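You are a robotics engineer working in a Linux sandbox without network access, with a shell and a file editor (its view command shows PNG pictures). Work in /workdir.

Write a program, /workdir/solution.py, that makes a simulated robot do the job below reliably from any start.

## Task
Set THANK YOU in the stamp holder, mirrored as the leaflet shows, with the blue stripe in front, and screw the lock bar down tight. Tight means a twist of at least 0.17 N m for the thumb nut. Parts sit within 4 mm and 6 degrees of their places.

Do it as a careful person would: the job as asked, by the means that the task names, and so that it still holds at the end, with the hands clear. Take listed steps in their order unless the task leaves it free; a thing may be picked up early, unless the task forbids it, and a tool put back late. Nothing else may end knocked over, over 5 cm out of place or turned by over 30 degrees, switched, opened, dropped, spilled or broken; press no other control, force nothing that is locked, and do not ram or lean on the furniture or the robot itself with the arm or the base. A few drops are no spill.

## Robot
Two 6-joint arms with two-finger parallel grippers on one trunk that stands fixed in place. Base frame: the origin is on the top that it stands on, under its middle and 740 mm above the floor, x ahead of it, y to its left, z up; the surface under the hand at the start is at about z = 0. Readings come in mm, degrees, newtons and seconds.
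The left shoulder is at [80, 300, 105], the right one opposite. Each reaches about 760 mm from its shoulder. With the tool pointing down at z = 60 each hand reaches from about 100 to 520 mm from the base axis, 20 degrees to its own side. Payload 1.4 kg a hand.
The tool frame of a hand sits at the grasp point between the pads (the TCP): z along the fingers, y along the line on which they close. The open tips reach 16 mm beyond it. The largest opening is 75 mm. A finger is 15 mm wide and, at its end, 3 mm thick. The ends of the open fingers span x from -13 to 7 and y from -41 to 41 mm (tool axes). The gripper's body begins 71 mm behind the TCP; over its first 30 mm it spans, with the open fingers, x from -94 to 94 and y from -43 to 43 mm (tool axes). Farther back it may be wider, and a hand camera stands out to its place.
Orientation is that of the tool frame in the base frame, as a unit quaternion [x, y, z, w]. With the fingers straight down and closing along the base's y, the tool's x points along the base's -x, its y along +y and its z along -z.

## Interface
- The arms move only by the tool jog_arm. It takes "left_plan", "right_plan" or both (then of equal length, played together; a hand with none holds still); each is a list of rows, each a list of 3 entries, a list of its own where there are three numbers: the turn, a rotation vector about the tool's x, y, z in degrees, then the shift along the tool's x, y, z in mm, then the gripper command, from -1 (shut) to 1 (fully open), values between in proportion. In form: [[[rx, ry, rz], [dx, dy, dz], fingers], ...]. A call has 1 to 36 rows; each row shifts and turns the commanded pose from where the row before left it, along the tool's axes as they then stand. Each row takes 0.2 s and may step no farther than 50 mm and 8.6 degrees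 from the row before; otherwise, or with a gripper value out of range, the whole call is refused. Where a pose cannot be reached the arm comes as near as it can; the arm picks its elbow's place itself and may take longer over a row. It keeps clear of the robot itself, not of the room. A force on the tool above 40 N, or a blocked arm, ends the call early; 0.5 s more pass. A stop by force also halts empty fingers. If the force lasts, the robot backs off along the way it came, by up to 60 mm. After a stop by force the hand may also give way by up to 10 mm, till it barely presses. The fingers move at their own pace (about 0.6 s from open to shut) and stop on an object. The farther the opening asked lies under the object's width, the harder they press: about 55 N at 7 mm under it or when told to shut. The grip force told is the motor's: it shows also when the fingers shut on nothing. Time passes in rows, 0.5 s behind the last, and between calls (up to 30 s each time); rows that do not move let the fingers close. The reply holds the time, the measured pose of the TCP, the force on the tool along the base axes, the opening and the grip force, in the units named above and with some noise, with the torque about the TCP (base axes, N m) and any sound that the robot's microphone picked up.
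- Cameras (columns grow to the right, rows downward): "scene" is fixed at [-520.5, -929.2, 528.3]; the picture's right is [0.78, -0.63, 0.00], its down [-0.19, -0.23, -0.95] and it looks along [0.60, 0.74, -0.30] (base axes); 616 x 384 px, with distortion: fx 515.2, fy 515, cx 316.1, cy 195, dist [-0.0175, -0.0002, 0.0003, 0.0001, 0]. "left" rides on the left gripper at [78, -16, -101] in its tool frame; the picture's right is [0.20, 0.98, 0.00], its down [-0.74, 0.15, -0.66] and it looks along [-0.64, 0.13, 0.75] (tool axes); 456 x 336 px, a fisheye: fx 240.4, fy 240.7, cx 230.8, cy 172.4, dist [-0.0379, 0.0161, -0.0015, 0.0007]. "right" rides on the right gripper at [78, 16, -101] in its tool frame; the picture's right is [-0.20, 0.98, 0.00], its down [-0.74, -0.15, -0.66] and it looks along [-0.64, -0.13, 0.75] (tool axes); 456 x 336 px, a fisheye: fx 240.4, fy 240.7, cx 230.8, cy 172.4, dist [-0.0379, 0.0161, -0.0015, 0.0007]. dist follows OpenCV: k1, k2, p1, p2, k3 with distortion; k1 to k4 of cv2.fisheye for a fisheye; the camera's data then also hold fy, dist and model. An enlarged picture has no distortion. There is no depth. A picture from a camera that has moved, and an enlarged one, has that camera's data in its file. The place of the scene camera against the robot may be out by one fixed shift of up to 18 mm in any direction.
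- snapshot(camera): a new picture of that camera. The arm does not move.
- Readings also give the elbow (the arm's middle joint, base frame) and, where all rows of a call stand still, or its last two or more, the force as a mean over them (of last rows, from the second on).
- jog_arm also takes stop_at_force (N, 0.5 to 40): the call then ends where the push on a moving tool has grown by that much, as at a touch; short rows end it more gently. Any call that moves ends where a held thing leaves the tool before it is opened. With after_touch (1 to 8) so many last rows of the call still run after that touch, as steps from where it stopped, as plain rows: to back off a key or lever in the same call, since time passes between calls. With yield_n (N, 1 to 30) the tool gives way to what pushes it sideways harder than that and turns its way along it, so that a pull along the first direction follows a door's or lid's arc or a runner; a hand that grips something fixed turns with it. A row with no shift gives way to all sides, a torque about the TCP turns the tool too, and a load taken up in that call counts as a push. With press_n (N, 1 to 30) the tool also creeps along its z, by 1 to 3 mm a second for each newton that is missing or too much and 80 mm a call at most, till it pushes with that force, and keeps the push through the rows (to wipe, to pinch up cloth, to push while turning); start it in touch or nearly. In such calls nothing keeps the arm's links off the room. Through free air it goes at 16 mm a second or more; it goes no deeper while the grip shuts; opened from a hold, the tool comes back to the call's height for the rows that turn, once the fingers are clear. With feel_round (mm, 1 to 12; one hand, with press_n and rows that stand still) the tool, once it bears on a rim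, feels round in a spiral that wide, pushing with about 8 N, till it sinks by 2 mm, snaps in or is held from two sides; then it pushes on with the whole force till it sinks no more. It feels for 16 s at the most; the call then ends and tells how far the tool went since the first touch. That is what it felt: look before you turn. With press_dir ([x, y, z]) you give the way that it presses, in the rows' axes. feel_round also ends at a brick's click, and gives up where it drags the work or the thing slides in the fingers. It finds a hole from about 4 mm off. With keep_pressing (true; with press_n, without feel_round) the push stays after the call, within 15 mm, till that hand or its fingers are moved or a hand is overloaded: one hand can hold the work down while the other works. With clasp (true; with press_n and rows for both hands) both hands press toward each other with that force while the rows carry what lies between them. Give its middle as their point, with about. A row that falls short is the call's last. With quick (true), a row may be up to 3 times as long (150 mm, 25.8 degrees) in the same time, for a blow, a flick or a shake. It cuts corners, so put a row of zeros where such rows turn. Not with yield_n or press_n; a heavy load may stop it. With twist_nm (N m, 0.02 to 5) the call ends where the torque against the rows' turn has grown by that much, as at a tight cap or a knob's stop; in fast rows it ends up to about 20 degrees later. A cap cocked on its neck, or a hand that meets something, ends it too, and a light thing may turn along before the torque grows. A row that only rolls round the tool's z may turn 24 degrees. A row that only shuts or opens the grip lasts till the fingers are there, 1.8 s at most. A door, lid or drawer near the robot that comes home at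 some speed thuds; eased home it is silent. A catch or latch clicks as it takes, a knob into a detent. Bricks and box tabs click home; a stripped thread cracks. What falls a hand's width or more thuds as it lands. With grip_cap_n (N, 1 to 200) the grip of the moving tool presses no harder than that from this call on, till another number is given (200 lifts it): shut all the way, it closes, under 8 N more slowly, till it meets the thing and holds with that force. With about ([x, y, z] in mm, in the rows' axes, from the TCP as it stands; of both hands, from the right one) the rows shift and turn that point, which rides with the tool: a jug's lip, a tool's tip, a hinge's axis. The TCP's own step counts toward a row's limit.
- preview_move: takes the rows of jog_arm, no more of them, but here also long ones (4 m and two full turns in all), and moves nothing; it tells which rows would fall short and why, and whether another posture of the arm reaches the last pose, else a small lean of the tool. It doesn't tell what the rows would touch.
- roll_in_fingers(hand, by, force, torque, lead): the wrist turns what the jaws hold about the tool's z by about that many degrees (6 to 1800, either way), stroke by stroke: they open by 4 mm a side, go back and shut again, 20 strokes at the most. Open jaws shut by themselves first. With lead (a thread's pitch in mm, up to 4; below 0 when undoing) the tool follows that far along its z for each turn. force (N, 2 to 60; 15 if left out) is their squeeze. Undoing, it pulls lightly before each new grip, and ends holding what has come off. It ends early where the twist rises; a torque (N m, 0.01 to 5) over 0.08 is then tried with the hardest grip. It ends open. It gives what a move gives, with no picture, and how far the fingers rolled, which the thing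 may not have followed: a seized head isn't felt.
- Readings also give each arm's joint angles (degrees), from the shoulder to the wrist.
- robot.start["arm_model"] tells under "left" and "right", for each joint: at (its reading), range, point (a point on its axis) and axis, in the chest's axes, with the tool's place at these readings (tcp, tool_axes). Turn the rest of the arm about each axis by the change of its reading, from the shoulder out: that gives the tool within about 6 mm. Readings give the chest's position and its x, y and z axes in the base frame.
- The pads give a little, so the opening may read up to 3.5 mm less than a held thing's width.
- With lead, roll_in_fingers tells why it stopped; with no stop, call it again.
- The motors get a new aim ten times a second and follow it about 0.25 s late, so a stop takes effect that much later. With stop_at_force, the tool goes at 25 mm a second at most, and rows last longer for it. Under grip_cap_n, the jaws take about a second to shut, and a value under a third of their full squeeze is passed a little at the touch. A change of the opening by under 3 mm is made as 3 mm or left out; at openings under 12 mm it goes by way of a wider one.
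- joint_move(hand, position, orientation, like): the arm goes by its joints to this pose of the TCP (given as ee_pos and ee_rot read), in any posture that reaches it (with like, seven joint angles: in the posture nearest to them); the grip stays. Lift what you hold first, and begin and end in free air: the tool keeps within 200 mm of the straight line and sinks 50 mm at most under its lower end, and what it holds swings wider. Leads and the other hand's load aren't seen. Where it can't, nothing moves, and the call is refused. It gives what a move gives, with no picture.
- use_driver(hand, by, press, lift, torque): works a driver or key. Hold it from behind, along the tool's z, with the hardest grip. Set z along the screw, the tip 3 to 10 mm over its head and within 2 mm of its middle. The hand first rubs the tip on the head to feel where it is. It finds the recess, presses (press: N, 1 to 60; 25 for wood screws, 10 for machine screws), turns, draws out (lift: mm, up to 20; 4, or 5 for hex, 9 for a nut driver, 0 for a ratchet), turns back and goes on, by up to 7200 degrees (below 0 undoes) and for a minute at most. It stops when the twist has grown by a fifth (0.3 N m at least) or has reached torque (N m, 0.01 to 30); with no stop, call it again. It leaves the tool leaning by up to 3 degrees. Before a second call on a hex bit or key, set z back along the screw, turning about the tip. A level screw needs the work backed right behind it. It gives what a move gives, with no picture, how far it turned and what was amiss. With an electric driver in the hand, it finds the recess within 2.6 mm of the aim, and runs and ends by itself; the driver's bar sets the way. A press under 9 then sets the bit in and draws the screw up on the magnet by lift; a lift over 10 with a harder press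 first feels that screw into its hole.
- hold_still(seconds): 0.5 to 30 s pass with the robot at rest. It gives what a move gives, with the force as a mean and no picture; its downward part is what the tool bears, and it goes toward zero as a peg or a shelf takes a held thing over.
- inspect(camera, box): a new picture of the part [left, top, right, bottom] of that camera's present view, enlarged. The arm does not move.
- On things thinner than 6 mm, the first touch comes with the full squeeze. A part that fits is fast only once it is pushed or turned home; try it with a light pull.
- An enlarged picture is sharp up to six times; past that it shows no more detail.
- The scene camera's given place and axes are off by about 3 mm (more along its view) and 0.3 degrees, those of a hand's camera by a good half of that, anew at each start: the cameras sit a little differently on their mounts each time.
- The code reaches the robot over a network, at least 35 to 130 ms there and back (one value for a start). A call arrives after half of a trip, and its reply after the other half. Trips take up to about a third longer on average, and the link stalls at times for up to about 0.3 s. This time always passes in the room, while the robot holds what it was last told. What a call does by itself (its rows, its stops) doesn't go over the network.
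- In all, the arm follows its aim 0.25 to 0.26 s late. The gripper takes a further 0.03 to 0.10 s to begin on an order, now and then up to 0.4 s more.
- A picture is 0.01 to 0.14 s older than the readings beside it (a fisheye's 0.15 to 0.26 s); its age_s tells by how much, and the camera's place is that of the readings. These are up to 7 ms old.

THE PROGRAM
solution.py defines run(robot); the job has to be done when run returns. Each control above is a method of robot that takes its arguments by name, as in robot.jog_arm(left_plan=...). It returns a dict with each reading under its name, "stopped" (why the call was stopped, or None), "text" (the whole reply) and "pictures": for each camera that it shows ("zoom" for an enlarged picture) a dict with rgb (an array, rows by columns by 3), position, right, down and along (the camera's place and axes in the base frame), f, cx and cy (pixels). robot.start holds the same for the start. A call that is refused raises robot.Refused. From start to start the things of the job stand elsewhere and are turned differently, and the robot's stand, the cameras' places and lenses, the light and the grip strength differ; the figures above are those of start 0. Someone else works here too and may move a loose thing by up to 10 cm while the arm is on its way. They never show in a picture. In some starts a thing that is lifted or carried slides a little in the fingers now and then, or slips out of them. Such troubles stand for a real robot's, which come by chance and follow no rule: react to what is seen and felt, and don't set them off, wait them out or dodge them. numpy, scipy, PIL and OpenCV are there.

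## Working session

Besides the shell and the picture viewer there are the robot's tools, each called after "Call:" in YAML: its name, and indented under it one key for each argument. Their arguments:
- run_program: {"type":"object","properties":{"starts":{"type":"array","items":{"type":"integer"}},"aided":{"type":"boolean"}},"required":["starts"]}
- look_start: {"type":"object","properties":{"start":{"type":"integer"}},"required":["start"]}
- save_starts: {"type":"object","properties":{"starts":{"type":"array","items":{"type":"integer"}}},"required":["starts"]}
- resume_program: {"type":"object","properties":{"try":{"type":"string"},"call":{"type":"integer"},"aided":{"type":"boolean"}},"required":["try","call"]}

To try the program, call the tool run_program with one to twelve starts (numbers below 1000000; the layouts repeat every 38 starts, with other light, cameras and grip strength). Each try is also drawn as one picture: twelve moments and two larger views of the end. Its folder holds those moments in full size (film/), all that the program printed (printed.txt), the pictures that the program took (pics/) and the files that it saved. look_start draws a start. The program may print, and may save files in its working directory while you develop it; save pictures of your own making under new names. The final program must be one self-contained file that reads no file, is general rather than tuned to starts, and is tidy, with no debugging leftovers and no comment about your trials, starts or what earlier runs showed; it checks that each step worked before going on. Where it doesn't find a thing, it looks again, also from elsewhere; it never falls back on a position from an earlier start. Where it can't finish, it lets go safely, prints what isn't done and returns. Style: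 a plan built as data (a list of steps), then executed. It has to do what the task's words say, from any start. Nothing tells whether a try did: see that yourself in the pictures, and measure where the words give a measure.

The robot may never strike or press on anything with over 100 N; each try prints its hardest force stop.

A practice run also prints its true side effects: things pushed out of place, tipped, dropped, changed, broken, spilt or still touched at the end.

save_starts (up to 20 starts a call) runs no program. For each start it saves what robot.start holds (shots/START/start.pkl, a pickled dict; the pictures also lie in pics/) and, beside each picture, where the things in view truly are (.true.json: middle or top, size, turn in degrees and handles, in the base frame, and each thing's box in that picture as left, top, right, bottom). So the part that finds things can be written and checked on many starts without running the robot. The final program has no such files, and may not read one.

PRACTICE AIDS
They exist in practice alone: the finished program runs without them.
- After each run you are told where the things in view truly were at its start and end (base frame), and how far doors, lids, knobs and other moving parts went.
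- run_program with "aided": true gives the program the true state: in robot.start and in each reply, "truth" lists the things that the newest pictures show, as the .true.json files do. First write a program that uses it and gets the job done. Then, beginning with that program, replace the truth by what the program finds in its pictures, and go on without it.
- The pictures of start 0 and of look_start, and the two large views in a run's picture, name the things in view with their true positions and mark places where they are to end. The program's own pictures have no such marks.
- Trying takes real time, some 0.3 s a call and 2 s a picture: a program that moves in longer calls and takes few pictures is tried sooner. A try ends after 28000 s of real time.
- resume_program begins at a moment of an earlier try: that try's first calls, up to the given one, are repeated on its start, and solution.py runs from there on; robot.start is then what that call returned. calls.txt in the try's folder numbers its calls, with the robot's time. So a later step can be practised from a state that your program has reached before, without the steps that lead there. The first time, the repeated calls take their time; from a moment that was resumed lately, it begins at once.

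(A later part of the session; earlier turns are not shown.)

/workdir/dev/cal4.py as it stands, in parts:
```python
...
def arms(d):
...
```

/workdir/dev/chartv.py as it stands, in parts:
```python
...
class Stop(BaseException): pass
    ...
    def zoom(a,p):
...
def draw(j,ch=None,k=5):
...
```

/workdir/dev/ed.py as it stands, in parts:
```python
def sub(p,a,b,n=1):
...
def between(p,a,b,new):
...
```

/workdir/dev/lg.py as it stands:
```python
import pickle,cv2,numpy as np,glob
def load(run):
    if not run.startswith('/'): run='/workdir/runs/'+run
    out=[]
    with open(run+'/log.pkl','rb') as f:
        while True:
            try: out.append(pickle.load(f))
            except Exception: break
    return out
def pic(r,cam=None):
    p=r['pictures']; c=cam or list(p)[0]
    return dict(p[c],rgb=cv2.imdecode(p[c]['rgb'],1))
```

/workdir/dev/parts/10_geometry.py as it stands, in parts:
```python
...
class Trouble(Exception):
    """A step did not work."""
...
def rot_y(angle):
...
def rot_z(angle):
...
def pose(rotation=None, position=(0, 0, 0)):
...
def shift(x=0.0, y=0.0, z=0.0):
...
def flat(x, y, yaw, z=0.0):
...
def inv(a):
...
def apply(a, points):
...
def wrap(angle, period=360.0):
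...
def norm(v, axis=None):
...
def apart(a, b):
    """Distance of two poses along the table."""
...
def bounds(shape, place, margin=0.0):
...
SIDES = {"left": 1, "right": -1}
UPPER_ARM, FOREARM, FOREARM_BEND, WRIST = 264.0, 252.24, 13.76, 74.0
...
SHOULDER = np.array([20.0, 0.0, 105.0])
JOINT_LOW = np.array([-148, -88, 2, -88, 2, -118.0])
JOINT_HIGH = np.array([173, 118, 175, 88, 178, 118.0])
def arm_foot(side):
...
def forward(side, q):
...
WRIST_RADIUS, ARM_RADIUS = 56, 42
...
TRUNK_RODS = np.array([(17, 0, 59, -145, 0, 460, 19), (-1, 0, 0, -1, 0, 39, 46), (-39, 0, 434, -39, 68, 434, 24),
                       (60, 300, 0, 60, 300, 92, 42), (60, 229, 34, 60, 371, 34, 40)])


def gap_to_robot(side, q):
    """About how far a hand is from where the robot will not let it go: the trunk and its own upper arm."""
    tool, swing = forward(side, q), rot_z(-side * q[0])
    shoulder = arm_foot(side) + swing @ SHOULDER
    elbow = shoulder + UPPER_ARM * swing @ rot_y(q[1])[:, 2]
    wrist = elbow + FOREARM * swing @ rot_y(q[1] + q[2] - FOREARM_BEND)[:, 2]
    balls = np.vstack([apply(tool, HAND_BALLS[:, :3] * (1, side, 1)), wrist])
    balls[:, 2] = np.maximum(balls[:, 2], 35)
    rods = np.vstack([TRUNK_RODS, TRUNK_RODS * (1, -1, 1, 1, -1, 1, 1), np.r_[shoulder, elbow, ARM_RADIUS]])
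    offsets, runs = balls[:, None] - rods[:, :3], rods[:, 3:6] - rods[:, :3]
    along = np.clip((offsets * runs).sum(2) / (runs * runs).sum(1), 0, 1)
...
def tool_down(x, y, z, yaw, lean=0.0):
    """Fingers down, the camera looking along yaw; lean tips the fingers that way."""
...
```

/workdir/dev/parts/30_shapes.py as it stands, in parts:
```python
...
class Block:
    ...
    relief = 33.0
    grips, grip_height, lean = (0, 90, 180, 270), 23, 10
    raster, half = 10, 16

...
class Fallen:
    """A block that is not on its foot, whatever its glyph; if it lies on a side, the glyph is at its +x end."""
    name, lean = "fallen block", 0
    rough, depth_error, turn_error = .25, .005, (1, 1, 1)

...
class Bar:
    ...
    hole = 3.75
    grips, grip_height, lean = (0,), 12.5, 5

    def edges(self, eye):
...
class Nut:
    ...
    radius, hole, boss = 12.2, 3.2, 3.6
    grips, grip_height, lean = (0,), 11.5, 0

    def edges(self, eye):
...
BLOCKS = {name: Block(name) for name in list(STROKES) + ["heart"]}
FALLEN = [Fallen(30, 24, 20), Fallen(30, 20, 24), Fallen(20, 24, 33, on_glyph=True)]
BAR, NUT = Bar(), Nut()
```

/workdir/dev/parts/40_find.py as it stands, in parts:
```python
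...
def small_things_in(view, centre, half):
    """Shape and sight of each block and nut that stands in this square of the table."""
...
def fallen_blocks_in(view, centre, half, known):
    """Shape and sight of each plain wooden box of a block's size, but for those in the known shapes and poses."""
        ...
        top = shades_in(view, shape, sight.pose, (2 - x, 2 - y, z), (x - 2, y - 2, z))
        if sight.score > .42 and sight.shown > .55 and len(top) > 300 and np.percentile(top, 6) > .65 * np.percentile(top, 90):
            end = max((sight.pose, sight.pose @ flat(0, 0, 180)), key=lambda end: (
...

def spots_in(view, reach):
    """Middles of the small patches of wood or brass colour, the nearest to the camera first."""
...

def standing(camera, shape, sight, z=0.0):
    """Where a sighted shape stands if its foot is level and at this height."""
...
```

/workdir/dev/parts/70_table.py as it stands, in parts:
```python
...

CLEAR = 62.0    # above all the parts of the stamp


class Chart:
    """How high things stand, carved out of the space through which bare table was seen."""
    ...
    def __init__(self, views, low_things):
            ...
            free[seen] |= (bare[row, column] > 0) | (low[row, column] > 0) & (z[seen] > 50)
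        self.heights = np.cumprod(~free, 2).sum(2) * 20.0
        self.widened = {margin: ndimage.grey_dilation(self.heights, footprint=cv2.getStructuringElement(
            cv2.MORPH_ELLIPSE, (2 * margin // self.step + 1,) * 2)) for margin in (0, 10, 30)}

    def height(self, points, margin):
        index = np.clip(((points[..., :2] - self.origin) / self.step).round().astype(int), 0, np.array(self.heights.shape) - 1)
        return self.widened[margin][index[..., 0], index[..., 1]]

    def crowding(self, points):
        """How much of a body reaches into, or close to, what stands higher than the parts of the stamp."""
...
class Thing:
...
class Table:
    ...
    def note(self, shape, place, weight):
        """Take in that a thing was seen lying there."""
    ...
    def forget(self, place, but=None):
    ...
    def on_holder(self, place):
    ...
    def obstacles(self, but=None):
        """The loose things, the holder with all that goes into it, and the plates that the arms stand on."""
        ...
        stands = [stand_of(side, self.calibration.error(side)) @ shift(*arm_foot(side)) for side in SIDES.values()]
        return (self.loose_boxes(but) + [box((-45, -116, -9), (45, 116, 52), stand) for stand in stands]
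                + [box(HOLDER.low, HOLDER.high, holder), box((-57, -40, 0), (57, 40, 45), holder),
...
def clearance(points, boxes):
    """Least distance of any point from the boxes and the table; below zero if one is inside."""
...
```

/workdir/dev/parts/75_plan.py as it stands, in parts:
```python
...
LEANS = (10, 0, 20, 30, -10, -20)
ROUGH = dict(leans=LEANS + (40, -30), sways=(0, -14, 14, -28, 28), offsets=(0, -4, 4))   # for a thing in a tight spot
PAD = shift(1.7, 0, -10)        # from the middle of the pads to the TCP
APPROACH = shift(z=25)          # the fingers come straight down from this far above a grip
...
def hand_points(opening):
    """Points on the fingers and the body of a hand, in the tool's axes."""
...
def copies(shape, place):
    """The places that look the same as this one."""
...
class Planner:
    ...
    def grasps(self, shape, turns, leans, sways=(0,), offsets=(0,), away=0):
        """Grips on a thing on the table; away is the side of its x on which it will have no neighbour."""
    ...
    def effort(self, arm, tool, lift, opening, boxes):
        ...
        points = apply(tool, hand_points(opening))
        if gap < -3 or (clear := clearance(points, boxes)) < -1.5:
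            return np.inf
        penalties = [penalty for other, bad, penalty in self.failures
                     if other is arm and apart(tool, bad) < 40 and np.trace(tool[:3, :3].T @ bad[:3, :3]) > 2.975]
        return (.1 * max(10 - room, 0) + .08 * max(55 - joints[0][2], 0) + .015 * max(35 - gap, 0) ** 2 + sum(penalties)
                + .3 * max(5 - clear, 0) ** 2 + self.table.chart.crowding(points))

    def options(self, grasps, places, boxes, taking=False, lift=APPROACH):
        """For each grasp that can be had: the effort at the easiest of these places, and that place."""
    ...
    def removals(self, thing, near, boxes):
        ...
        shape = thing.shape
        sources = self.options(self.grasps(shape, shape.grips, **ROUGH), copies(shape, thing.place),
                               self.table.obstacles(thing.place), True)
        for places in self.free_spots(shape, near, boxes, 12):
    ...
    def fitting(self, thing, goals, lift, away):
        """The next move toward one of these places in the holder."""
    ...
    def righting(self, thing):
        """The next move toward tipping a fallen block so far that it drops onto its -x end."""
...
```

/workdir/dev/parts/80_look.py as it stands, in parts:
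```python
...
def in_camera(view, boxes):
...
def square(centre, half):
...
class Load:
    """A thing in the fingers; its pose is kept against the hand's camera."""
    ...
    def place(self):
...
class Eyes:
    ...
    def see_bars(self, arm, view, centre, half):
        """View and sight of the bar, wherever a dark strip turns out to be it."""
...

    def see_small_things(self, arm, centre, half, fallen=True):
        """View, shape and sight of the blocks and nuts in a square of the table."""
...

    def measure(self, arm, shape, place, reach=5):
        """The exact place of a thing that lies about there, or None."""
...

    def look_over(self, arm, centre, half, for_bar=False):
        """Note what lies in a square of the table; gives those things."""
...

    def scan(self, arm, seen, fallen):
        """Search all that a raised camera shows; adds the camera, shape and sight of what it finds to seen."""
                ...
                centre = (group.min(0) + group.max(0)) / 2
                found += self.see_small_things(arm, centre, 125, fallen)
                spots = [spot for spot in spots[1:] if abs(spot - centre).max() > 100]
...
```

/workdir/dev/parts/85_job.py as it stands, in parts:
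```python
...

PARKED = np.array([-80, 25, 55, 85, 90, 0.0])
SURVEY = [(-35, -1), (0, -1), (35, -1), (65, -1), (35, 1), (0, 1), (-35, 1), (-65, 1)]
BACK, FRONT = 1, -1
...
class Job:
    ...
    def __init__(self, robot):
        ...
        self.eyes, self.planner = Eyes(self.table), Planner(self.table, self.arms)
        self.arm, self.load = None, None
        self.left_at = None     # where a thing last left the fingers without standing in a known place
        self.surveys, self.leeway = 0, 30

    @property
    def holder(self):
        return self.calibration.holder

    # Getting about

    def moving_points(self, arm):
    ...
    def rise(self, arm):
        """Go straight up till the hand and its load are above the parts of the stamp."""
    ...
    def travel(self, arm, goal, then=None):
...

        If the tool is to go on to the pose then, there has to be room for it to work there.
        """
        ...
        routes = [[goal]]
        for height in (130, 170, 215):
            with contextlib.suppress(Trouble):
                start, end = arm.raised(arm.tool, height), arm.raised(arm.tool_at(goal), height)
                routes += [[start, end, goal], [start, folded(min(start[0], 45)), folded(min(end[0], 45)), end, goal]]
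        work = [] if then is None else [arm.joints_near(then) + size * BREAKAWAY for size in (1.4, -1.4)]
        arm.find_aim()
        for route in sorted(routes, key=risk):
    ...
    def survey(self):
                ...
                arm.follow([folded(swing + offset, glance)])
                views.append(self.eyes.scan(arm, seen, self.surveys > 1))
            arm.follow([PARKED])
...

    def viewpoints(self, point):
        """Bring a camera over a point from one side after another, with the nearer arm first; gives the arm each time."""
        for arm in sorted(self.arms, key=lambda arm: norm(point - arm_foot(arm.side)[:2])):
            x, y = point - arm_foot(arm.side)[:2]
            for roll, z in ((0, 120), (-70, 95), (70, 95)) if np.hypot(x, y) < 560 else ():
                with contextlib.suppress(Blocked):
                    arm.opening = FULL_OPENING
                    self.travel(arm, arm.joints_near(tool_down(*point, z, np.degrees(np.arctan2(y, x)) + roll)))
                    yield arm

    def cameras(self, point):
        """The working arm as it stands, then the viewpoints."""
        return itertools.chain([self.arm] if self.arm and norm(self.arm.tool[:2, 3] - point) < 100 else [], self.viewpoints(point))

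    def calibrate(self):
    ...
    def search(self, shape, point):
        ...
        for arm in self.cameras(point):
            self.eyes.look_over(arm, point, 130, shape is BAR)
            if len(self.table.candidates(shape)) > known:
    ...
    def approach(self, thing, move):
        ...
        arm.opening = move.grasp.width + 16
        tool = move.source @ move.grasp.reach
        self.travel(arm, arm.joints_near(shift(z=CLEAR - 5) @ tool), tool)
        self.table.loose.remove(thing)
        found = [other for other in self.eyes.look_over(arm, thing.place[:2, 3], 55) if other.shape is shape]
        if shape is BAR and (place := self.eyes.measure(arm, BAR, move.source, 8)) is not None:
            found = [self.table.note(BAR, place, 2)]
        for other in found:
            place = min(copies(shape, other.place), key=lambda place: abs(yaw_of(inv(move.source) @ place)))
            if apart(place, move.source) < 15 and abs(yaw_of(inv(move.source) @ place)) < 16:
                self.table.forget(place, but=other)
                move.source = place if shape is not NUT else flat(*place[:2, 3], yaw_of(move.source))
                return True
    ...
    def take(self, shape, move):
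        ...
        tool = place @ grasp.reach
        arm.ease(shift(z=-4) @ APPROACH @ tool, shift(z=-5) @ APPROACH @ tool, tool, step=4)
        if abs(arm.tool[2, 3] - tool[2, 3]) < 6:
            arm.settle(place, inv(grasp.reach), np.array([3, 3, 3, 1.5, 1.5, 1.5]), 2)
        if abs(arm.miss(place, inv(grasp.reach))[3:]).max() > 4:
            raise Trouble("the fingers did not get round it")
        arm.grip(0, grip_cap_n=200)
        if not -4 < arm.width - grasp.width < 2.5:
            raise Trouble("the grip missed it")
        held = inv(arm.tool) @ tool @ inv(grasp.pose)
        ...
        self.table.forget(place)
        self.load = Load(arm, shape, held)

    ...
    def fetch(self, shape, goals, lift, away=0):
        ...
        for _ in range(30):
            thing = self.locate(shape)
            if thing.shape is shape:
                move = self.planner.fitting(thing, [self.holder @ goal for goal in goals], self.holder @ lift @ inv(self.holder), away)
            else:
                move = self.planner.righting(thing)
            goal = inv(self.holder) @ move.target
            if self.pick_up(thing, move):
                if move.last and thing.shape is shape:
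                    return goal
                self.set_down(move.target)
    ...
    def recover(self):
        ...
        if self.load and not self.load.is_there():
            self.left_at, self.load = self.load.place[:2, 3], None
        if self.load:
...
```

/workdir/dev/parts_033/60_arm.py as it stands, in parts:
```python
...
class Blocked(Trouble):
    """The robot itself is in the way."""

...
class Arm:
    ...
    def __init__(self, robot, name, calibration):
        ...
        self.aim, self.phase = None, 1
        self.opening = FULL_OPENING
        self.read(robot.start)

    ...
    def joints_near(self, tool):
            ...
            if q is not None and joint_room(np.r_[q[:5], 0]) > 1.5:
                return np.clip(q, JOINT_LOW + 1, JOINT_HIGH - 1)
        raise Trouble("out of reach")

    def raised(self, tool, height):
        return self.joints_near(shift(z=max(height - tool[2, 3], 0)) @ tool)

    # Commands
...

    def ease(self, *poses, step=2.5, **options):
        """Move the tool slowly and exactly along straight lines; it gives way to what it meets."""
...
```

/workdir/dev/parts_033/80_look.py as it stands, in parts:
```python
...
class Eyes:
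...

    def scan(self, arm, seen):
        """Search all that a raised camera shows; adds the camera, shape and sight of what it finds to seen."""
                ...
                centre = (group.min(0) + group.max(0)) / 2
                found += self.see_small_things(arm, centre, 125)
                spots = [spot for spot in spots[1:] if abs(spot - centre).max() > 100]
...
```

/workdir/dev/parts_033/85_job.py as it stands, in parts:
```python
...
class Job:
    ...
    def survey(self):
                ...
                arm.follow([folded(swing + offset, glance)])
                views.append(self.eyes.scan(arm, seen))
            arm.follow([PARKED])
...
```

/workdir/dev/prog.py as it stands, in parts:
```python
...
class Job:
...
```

View /tmp/a.png

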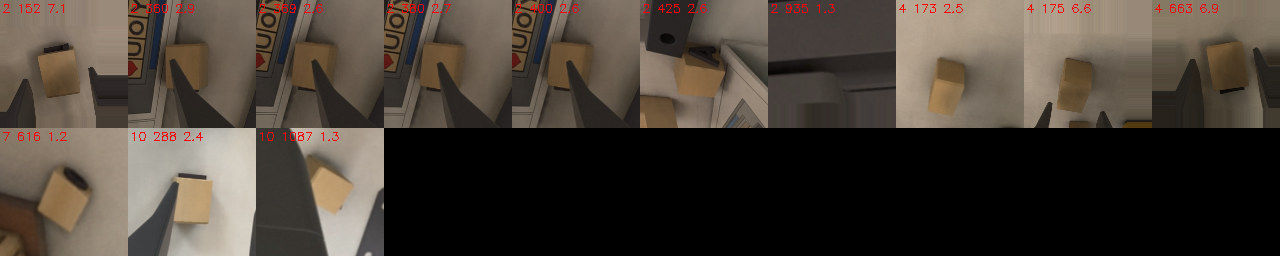

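```bash
cd /workdir && python - <<'E'
import sys; sys.path.insert(0,'dev')
from ed import *
sub('40_find.py','> .65 * np.percentile(top, 90)','> .56 * np.percentile(top, 90)')
between('40_find.py','def spots_in','def standing','''def spots_in(view, reach, known=()):
    """Middles of the small patches of wood or brass colour, the nearest to the camera first, but for the known things."""
    below = view.camera()[:2, 3]
    plan = Plan(view, below, reach, 15, 2.0)
    warm = cv2.morphologyEx(cv2.blur(plan.warmth, (3, 3)), cv2.MORPH_TOPHAT, np.ones((25, 25), np.uint8)) > .2
    spots = [points.mean(0) for points in plan.blobs(warm & ~plan.covered_by(known), 200, 5000)]
    return sorted((spot for spot in spots if norm(spot - below) < reach), key=lambda spot: norm(spot - below))


''')
# shapes: sways
sub('30_shapes.py','''    grips, grip_height, lean = (0, 90, 180, 270), 23, 10
''','''    grips, grip_height, lean, sways = (0, 90, 180, 270), 23, 10, (0, -14, 14, -28, 28)
''')
sub('30_shapes.py','''    name, lean = "fallen block", 0
''','''    name, lean, sways = "fallen block", 0, (0, -14, 14)
''')
sub('30_shapes.py','''    grips, grip_height, lean = (0,), 12.5, 5
''','''    grips, grip_height, lean, sways = (0,), 12.5, 5, (0,)
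''')
sub('30_shapes.py','''    grips, grip_height, lean = (0,), 11.5, 0
''','''    grips, grip_height, lean, sways = (0,), 11.5, 0, (0, -10, 10)
''')
sub('75_plan.py','''ROUGH = dict(leans=LEANS + (40, -30), sways=(0, -14, 14, -28, 28), offsets=(0, -4, 4))   # for a thing in a tight spot
''','')
sub('75_plan.py','''        sources = self.options(self.grasps(shape, shape.grips, **ROUGH), copies(shape, thing.place),
                               self.table.obstacles(thing.place), True)''','''        grasps = self.grasps(shape, shape.grips, LEANS + (40, -30), shape.sways, (0, -4, 4))
        sources = self.options(grasps, copies(shape, thing.place), self.table.obstacles(thing.place), True)''')
sub('75_plan.py','''        if gap < -3 or (clear := clearance(points, boxes)) < -1.5:
            return np.inf
''','''        if gap < -3 or (clear := clearance(points, boxes)) < -1.5 or (crowding := self.table.chart.crowding(points)) > 14:
            return np.inf
''')
sub('75_plan.py','''+ .3 * max(5 - clear, 0) ** 2 + self.table.chart.crowding(points))''','''+ .3 * max(5 - clear, 0) ** 2 + crowding)''')
# chart
sub('70_table.py','''        self.heights = np.cumprod(~free, 2).sum(2) * 20.0
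''','''        self.heights = np.cumprod(~free, 2).sum(2) * 20.0
        # The robot is no part of the chart, and a leaflet, wider than all else, leans back from its foot.
        x, y = x[..., 0], y[..., 0]
        self.heights[(x < 145) & (abs(y) < 480)] = 0
        leaflet = ndimage.binary_opening((self.heights > 0) & (x > 340), np.ones((5, 35)))
        leaflet = ndimage.binary_dilation(leaflet, np.ones((1, 9)), mask=self.heights > 0)
        behind = np.cumsum(np.cumsum(leaflet, 0) > 0, 0) * self.step
        self.heights = np.where(behind > 0, behind * LEAFLET_SLOPE, self.heights)
''')
sub('70_table.py','''CLEAR = 62.0    # above all the parts of the stamp
''','''CLEAR = 62.0    # above all the parts of the stamp
LEAFLET_SLOPE = 1.75
''')
sub('70_table.py','''    def crowding(self, points):''','''    def hides(self, eye, point):
        """Whether something tall stands between the eye and a point of the table."""
        ray = np.linspace(np.r_[point, 15], eye, 40)
        return (self.height(ray, 0) > np.maximum(ray[:, 2], CLEAR)).sum() > 1

    def crowding(self, points):''')
# other arm
sub('10_geometry.py','''                       (60, 300, 0, 60, 300, 92, 42), (60, 229, 34, 60, 371, 34, 40)])
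''','''                       (60, 300, 0, 60, 300, 92, 42), (60, 229, 34, 60, 371, 34, 40)])
PARKED = np.array([-80, 25, 55, 85, 90, 0.0])       # the joint angles of an arm that waits


def upper_arm(side, q):
    """Shoulder and elbow."""
    swing = rot_z(-side * q[0])
    shoulder = arm_foot(side) + swing @ SHOULDER
    return shoulder, shoulder + UPPER_ARM * swing @ rot_y(q[1])[:, 2]


PARKED_RODS = {side: np.r_[np.hstack(upper_arm(side, PARKED)), ARM_RADIUS] for side in SIDES.values()}
''')
between('10_geometry.py','def gap_to_robot','    balls = np.vstack','''def gap_to_robot(side, q):
    """About how far a hand is from where the robot will not let it go: the trunk and the upper arms."""
    tool, (shoulder, elbow) = forward(side, q), upper_arm(side, q)
    wrist = elbow + FOREARM * rot_z(-side * q[0]) @ rot_y(q[1] + q[2] - FOREARM_BEND)[:, 2]
''')
sub('10_geometry.py','np.r_[shoulder, elbow, ARM_RADIUS]])','np.r_[shoulder, elbow, ARM_RADIUS], PARKED_RODS[-side]])')
sub('85_job.py','''PARKED = np.array([-80, 25, 55, 85, 90, 0.0])
''','')
# eyes
between('80_look.py','    def see_small_things','    def measure','''    def in_camera(self, view, loose=True):
        """Shape and pose, in a camera's axes, of the known things."""
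        to_camera = inv(view.camera())
        return ([(thing.shape, to_camera @ self.calibration.holder @ thing.place) for thing in self.table.fitted]
                + [(thing.shape, to_camera @ thing.place) for thing in self.table.loose if loose])

    def see_small_things(self, arm, centre, half):
        """View, shape and sight of the blocks and nuts in a square of the table, as far as they show well."""
        view = arm.zoom(square(centre, half))
        if view is None:
            return []
        if arm.load:
            view.fill(view.hand, bounds(arm.load.shape, arm.load.local, 3))
        found, chart, camera = small_things_in(view, centre, half + 20), self.table.chart, view.camera()
        if chart:
            found += fallen_blocks_in(view, centre, half + 20, [(shape, sight.pose) for shape, sight in found] + self.in_camera(view, False))
        return [(view, shape, sight) for shape, sight in found
                if view.f > sight.pose[2, 3] and camera[2, 3] > .53 * norm(sight.pose[:3, 3])
                and not (chart and chart.hides(camera[:3, 3], (camera @ sight.pose)[:2, 3]))]

''')
between('80_look.py','    def look_over','    def scan','''    def take_in(self, found):
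        """Note what a close look has shown, in place of what was thought to lie there; gives those things."""
        things = []
        for view, shape, sight in found:
            if not self.table.on_holder(standing(view.camera(), shape, sight)) and self.calibration.observe(view, sight, 7) is not None:
                things.append(self.table.note(shape, standing(view.camera(), shape, sight), 2 + sight.score))
                self.table.forget(things[-1].place, but=things[-1])
        return things

    def look_over(self, arm, centre, half):
        return self.take_in(self.see_small_things(arm, centre, half))

    def look_round(self, arm, point, for_bar):
        """Look closely at whatever shows near a point that no known thing accounts for."""
        view = arm.snapshot()
        if for_bar:
            return self.take_in(list(self.see_bars(arm, view, point, 260)))
        spots = [spot for spot in spots_in(view, 300, self.in_camera(view))
                 if not self.table.chart.hides(view.camera()[:3, 3], spot) and not self.table.on_holder(shift(*spot))]
        for spot in sorted(spots, key=lambda spot: norm(spot - point))[:5]:
            self.look_over(arm, spot, 45)

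''')
sub('80_look.py','def scan(self, arm, seen, fallen):','def scan(self, arm, seen):')
sub('80_look.py','centre, 125, fallen)','centre, 125)')
sub('85_job.py','self.eyes.scan(arm, seen, self.surveys > 1)','self.eyes.scan(arm, seen)')
sub('85_job.py','self.eyes.look_over(arm, point, 130, shape is BAR)','self.eyes.look_round(arm, point, shape is BAR)')
sub('60_arm.py','''        self.opening = FULL_OPENING
        self.read''','''        self.opening, self.load = FULL_OPENING, None
        self.read''')
sub('85_job.py','''        self.arm, self.load = None, None
''','''        self.arm = None
''')
sub('85_job.py','''    # Getting about
''','''    @property
    def load(self):
        return self.arm and self.arm.load

    # Getting about
''')
sub('85_job.py','self.load = Load(arm, shape, held)','arm.load = Load(arm, shape, held)')
sub('85_job.py','''        self.load = None
        self.rise(arm)''','''        arm.load = None
        self.rise(arm)''')
sub('85_job.py','self.left_at, self.load = self.load.place[:2, 3], None','self.left_at, arm.load = self.load.place[:2, 3], None')
# travel
sub('85_job.py','''        work = [] if then is None else [arm.joints_near(then) + size * BREAKAWAY for size in (1.4, -1.4)]
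''','''        work = [] if then is None else [arm.joints_near(then)]
''')
sub('85_job.py','there has to be room for it to work there.','there has to be room for it there.')
between('85_job.py','    def viewpoints','    def cameras','''    def viewpoints(self, point):
        """Bring a camera over a point from one side after another, with the nearer arm first; gives the arm each time."""
        for arm in sorted(self.arms, key=lambda arm: norm(point - arm_foot(arm.side)[:2])):
            x, y = point - arm_foot(arm.side)[:2]
            for roll, low in ((0, 120), (-70, 95), (70, 95)) if np.hypot(x, y) < 560 else ():
                with contextlib.suppress(Blocked):
                    places = (arm.joints_near(tool_down(*point, z, np.degrees(np.arctan2(y, x)) + roll)) for z in range(low, 230, 30))
                    goal = next((q for q in places if self.table.chart.crowding(apply(arm.tool_at(q), hand_points(FULL_OPENING))) < 2), None)
                    if goal is not None:
                        arm.opening = FULL_OPENING
                        self.travel(arm, goal)
                        yield arm

''')
sub('60_arm.py','''                return np.clip(q, JOINT_LOW + 1, JOINT_HIGH - 1)
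        raise Trouble("out of reach")''','''                return np.clip(q, JOINT_LOW + 1, JOINT_HIGH - 1)
        raise Blocked("out of reach")''')
sub('60_arm.py','''    """The robot itself is in the way."""''','''    """The arm cannot get there."""''')
# approach / take
sub('85_job.py','''        found = [other for other in self.eyes.look_over(arm, thing.place[:2, 3], 55) if other.shape is shape]
        if shape is BAR and (place := self.eyes.measure(arm, BAR, move.source, 8)) is not None:
            found = [self.table.note(BAR, place, 2)]
''','''        seen = self.eyes.look_over(arm, thing.place[:2, 3], 55)
        found = [other for other in seen if other.shape is shape]
        if (shape is BAR or thing.weight > 2) and not found and all(apart(other.place, thing.place) > 14 for other in seen) \\
                and (place := self.eyes.measure(arm, shape, move.source, 8)) is not None:
            found = [self.table.note(shape, place, 2)]
''')
sub('85_job.py','''                self.table.forget(place, but=other)
                move.source''','''                move.source''')
sub('85_job.py','''        arm.ease(shift(z=-4) @ APPROACH @ tool, shift(z=-5) @ APPROACH @ tool, tool, step=4)
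        if abs(arm.tool[2, 3] - tool[2, 3]) < 6:
            arm.settle(place, inv(grasp.reach), np.array([3, 3, 3, 1.5, 1.5, 1.5]), 2)
        if abs(arm.miss(place, inv(grasp.reach))[3:]).max() > 4:
            raise Trouble("the fingers did not get round it")
        arm.grip(0, grip_cap_n=200)
        if not -4 < arm.width - grasp.width < 2.5:
''','''        if arm.can_jiggle(tool):
            arm.ease(shift(z=-4) @ APPROACH @ tool, shift(z=-5) @ APPROACH @ tool, tool, step=4)
            if abs(arm.tool[2, 3] - tool[2, 3]) < 6:
                arm.settle(place, inv(grasp.reach), np.array([3, 3, 3, 1.5, 1.5, 1.5]), 2)
        else:
            with contextlib.suppress(Interrupted):
                arm.slide(tool, speed=.1)
        if abs(arm.miss(place, inv(grasp.reach))[3:]).max() > 4.5:
            raise Trouble("the fingers did not get round it")
        arm.grip(0, grip_cap_n=200)
        if abs(arm.width + .8 - grasp.width) > (6 if shape in FALLEN else 3.2):
''')
sub('60_arm.py','''    def ease(self,''','''    def can_jiggle(self, tool):
        """Whether the rest of the robot leaves room for that at this pose of the tool."""
        return self.passable([self.joints_near(tool) + size * BREAKAWAY for size in (1.4, -1.4)]) == 2

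    def ease(self,''')
sub('85_job.py','''            thing = self.locate(shape)
            if thing.shape is shape:
                move = self.planner.fitting(thing, [self.holder @ goal for goal in goals], self.holder @ lift @ inv(self.holder), away)
            else:
                move = self.planner.righting(thing)
''','''            thing = self.locate(shape)
            try:
                move = self.planner.righting(thing) if thing.shape is not shape else self.planner.fitting(
                    thing, [self.holder @ goal for goal in goals], self.holder @ lift @ inv(self.holder), away)
            except Trouble:
                self.table.loose.remove(thing)
                self.left_at = thing.place[:2, 3]
                raise
''')
E
python dev/build.py; grep -n "in_camera" dev/parts/*.py | cut -c1-140
cat > /tmp/c.py <<'E'
import sys; sys.path.insert(0,'/workdir/dev')
from chartv import *
ims=[]
for run in ('036_start8','036_start34','036_start2','036_start18'):
    mean,V,low=pickle.load(open(f'/tmp/sv_{run}.pkl','rb'))
    V=[P.View(p,(lambda c=c:c),t,w) for p,c,t,w in V]
    sh=lambda n:P.BLOCKS.get(n) or {'bar':P.BAR,'nut':P.NUT,'holder':P.HOLDER}.get(n) or P.FALLEN[0]
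    low=[(sh(n),p) for n,p in low]; ch=P.Chart(V,low)
    class J: holder=low[-1][1]; table=type('T',(),dict(loose=[P.Thing(*l) for l in low[:-1]]))
    ims.append(draw(J,ch,4))
cv2.imwrite('/tmp/a.png',np.vstack([np.hstack(ims[:2]),np.hstack(ims[2:])]))
E
python /tmp/c.py
```

```text
dev/parts/80_look.py:3:def in_camera(view, boxes):
dev/parts/80_look.py:94:            covers = in_camera(view, list(covers) + self.table.fitted_boxes() + self.table.loose_boxes())
dev/parts/80_look.py:111:        sight = fit_shape(view, shape, inv(view.camera()) @ place, 4, (.3, .3, .3, 2, 2, 2), in_camera(view, covers
dev/parts/80_look.py:129:                                  in_camera(view, hiding + beside), 3)
dev/parts/80_look.py:148:    def in_camera(self, view, loose=True):
dev/parts/80_look.py:163:            found += fallen_blocks_in(view, centre, half + 20, [(shape, sight.pose) for shape, sight in found] + se
dev/parts/80_look.py:173:        covers = in_camera(view, self.table.loose_boxes(place) + self.table.holder_boxes())
dev/parts/80_look.py:194:        spots = [spot for spot in spots_in(view, 300, self.in_camera(view))
```

View /tmp/a.png

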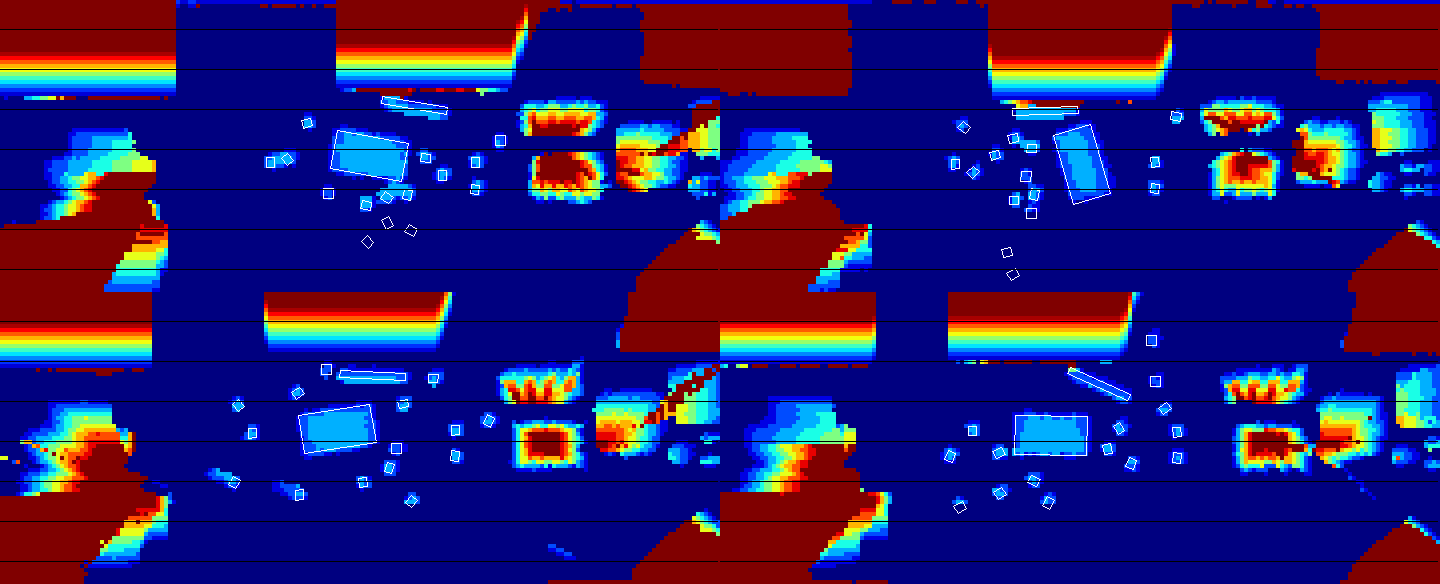

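```bash
cd /workdir && python - <<'E'
import sys; sys.path.insert(0,'dev')
from ed import *
sub('70_table.py','''        self.heights = np.where(behind > 0, behind * LEAFLET_SLOPE, self.heights)
''','''        near = ndimage.binary_dilation(behind > 0, np.ones((5, 1)))
        self.heights[near] = np.maximum(behind * LEAFLET_SLOPE, np.minimum(self.heights, 40))[near]
''')
sub('80_look.py','def in_camera(self, view, loose=True):','def known_in(self, view, loose=True):')
sub('80_look.py','self.in_camera(view','self.known_in(view',0)
E
python dev/build.py; cat > /tmp/c2.py <<'E'
import sys; sys.path.insert(0,'/workdir/dev')
from plantest import *
def real(run,i):
    mean,V,low=pickle.load(open(f'/tmp/sv_{run}.pkl','rb'))
    V=[P.View(p,(lambda c=c:c),t,w) for p,c,t,w in V]
    sh=lambda n:P.BLOCKS.get(n) or {'bar':P.BAR,'nut':P.NUT,'holder':P.HOLDER}.get(n) or P.FALLEN[0]
    low=[(sh(n),p) for n,p in low]; j=setup(i,0); j.table.chart=P.Chart(V,low); j.calibration.mean=mean.copy()
    if abs(P.wrap(mean[-1]+90))>30: j.calibration.mean[-1]=-90
    j.table.loose=[P.Thing(*l,1) for l in low[:-1]]; return j
if __name__=='__main__':
  for i in (8,34,2,18,9,10):
    j=real('036_start%d'%i,i)
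    for th in j.table.loose:
        if th.shape.name in P.SPARE_LETTERS: continue
        goal={'nut':P.shift(70,0,36),'bar':P.shift(z=36)}.get(th.shape.name,P.shift(0,21,12))
        try: m=j.planner.fitting(th,[j.holder@goal],P.shift(z=43),0); s,g=descr(m); e=m.effort
        except P.Trouble as x: s,g,e='FAIL '+str(x),-9,99
        if g<8 or e>3 or th.shape is P.BAR: print(i,th.shape.name,'(%.0f %.0f)'%tuple(th.place[:2,3]),s,flush=True)
E
time python /tmp/c2.py
```

```text
8 bar (412 -141) r turn180 tilt30 sway0 eff6.8 gaps[154 154 154] room48 
34 T (44 177) l turn-90 tilt10 sway-14 eff18.2 gaps[20 20 18] room25 DETOUR
34 bar (397 82) l turn0 tilt10 sway0 eff1.2 gaps[154 154 154] room36 
2 bar (467 -37) r turn180 tilt20 sway0 eff0.4 gaps[154 154 154] room26 
2 T (353 -327) r turn180 tilt10 sway0 eff3.4 gaps[149 151 148] room6 
18 H (136 295) l turn90 tilt30 sway14 eff17.4 gaps[7 6 9] room14 DETOUR
18 bar (445 -53) r turn180 tilt10 sway0 eff0.1 gaps[154 154 154] room30 
9 bar (392 32) l turn0 tilt30 sway0 eff1.7 gaps[154 154 154] room14 
10 bar (460 -73) r turn180 tilt30 sway0 eff1.7 gaps[154 154 154] room37 
real	0m16.159s
user	0m15.984s
sys	0m0.289s
```

```bash
cd /workdir && cat > /tmp/c3.py <<'E'
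import sys; sys.path.insert(0,'/workdir/dev')
from plantest import *
j=setup(4,0); j.table.loose=[]; j.calibration.mean[[9,34]]=0
for sh in (P.FALLEN[0],P.BLOCKS['T']):
  print(sh.name)
  for x in (160,140,125,110,80,40):
    row=[]
    for y in (0,60,110,160,200,250,300,350):
        o=''
        for yaw in (0,45,90,135):
            G=j.planner.grasps(sh,sh.grips,P.LEANS+(40,-30),sh.sways,(0,))
            S=j.planner.options(G,P.copies(sh,P.flat(x,y,yaw)),j.table.obstacles(),True)
            e=min([S[g][0]+g.effort for g in S],default=99); o+='.' if e<8 else 'o' if e<18 else 'x' if e<99 else '#'
        row.append(o)
    print('%4d'%x,' '.join(row),flush=True)
E
time python /tmp/c3.py
```

```text
fallen block
 160 .... .... .... .... .... .... o... o...
 140 .... .... .... .... .... .... xo.o o...
 125 .... .... .... .... ..oo oooo #x## xooo
 110 .... .... .... .... x### #### #### ####
  80 .... .... .... .... #### #### #### ####
  40 #### .... .... .... #### #### #### ####
T
 160 .... .... .... .... .... .... .... ....
 140 .... .... .... .... .... .... .o.o ....
 125 .... .... .... .... .... oooo oxox oooo
 110 .... .... .... .... x### #### #### ####
  80 .... .... .... .... #### #### #### ####
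  40 #### .... .... .... #### #### #### ####
real	0m38.997s
user	0m38.966s
sys	0m0.069s
```

```bash
cd /workdir && python - <<'E'
import sys; sys.path.insert(0,'dev')
from ed import *
sub('70_table.py','box((-45, -116, -9), (45, 116, 52), stand)','box((-40, -116, -9), (40, 116, 52), stand)')
sub('60_arm.py','''    def raised(self, tool, height):
        return self.joints_near(shift(z=max(height - tool[2, 3], 0)) @ tool)
''','''    def raised(self, tool, height, ahead=-np.inf):
        """Readings for the tool at least this high and this far ahead."""
        return self.joints_near(shift(max(ahead - tool[0, 3], 0), 0, max(height - tool[2, 3], 0)) @ tool)
''')
sub('85_job.py','''        for height in (130, 170, 215):
            with contextlib.suppress(Trouble):
                start, end = arm.raised(arm.tool, height), arm.raised(arm.tool_at(goal), height)
''','''        for least in ((130,), (170,), (215,), (100, 220), (170, 220)):
            with contextlib.suppress(Trouble):
                start, end = arm.raised(arm.tool, *least), arm.raised(arm.tool_at(goal), *least)
''')
sub('75_plan.py','''        penalties = [penalty for other, bad, penalty in self.failures
                     if other is arm and apart(tool, bad) < 40 and np.trace(tool[:3, :3].T @ bad[:3, :3]) > 2.975]
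''','''        penalties = [penalty if np.trace(tool[:3, :3].T @ bad[:3, :3]) > 2.975 else penalty / 8
                     for other, bad, penalty in self.failures if other is arm and apart(tool, bad) < 40]
''')
p='dev/hooks.py'; s=open(p).read()
s=s.replace("""    R.J=J
""","""    wrap(P.Arm,'can_jiggle',None,lambda r,a,t:r or say('  CRAMPED'))
    wrap(P.Arm,'slide',None,lambda r,a,*t,**k:say('  slid',a.miss(t[-1])))
    import pickle
    def dump(r,j): pickle.dump((j.calibration.mean,j.calibration.cov,j.table.chart.heights),open('state.pkl','wb'))
    wrap(P.Job,'calibrate',None,dump)
    R.J=J
""")
open(p,'w').write(s)
E
python dev/build.py; sed -i 's/for sh in (P.FALLEN\[0\],P.BLOCKS\[.T.\])/for sh in (P.FALLEN[0],)/; s/(160,140,125,110,80,40)/(125,115,108)/; s/sh.sways,(0,)/sh.sways,(0,4,-4)/' /tmp/c3.py; python /tmp/c3.py; grep -A9 " 209  318 move H" runs/036_start10/out.txt | cut -c1-150
```

```text
fallen block
 125 .... .... .... .... .... .ooo #xx# xooo
 115 .... .... .... .... .x#o ox#x #### xx#x
 108 .... .... .... .... o### x### #### x###
 209  318 move H right turn 0 lean 40 sway 0 (166 265 116) -> (260 -25 90) effort 2.2 DETOUR
 216  328   measure 0.59 1.00 s1.8 [ 0.4 -0.8 -0.4 -0.3  0.2  1.2]
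set H: the fingers did not get round it
 217  336 RECOVER
 219  339 move H left turn 90 lean -20 sway -14 (166 266 -63) -> (260 -25 90) effort 2.7 DETOUR
TRUTH [('letter t block', array([361., -59.,  29.]), -87, 0)]
 227  356 NOT THERE H
 227  356 SEARCH H [166.4 266.3]
 232  360 move H left turn 90 lean -10 sway -14 (168 264 -63) -> (260 -25 -90) effort 2.6 DETOUR
 238  367   measure 0.69 0.81 s2.2 [ 0.3  0.8  0.1 -0.3  0.2  1.8]
```

```bash
cd /workdir && python - <<'E'
import sys; sys.path.insert(0,'dev')
from lg import *; import prog as P
np.set_printoptions(precision=1,suppress=True)
L=load('036_start10')
for i in range(213,220):
    n,k,r,_=L[i]
    print(i,n,len(k.get('right_plan',[])),r.get('right_ee_pos'),r.get('right_joint angles'),r.get('right_force'))
print([(t['name'],t['centre']) for t in L[216][2]['truth'] if 'centre' in t]); print([(t['name'],t['centre']) for t in L[214][2].get('truth',[]) if 'centre' in t])
E
python dev/pics.py 036_start10 3 213-216 227
```

```text
213 jog_arm 13 [173.6, 247.7, 103.6] [72.5, 51.0, 0.0, 40.8, 58.8, 61.1, -38.9] [-1.4, -3.1, -0.7]
214 inspect 0 None None None
215 jog_arm 7 [182.7, 248.5, 69.7] [71.7, 50.7, 0.0, 49.0, 51.3, 61.2, -39.9] [-1.1, -2.4, -0.9]
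216 inspect 0 None None None
217 jog_arm 33 [179.0, 250.0, 44.7] [72.2, 50.7, 0.0, 54.7, 45.6, 61.5, -39.2] [-1.1, -0.7, -1.0]
218 hold_still 0 [178.9, 250.1, 44.7] [72.2, 50.7, 0.0, 54.7, 45.6, 61.5, -39.2] [0.3, -1.5, -0.9]
219 jog_arm 7 [180.1, 250.0, 85.5] [72.1, 51.4, 0.0, 44.2, 55.2, 61.4, -39.3] [1.0, 0.8, -0.3]
[('stamp holder', [333.0, -20.0, 21.0]), ('letter t block', [361.0, -59.0, 29.0]), ('letter h block', [162.0, 263.0, 17.0]), ('letter a block', [225.0, -65.0, 17.0]), ('letter n block', [139.0, -67.0, 17.0]), ('letter k block', [288.0, 135.0, 17.0]), ('heart block', [466.0, 197.0, 17.0]), ('letter y block', [164.0, -186.0, 17.0]), ('letter o block', [325.0, -211.0, 17.0]), ('letter u block', [174.0, 27.0, 17.0]), ('heart block', [109.0, 134.0, 17.0]), ('lock bar', [454.0, -73.0, 6.0]), ('thumb nut', [380.0, -164.0, 7.0]), ('thumb nut', [275.0, -246.0, 7.0]), ('letter v block', [325.0, 215.0, 17.0]), ('pink mailer', [112.0, 640.0, 2.0])]
[('stamp holder', [333.0, -20.0, 21.0]), ('letter t block', [361.0, -59.0, 29.0]), ('letter h block', [162.0, 263.0, 17.0]), ('letter a block', [225.0, -65.0, 17.0]), ('letter n block', [139.0, -67.0, 17.0]), ('letter k block', [288.0, 135.0, 17.0]), ('heart block', [466.0, 197.0, 17.0]), ('letter y block', [164.0, -186.0, 17.0]), ('letter o block', [325.0, -211.0, 17.0]), ('letter u block', [174.0, 27.0, 17.0]), ('heart block', [109.0, 134.0, 17.0]), ('lock bar', [454.0, -73.0, 6.0]), ('thumb nut', [380.0, -164.0, 7.0]), ('thumb nut', [275.0, -246.0, 7.0]), ('letter v block', [325.0, 215.0, 17.0]), ('pink mailer', [112.0, 640.0, 2.0])]
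```

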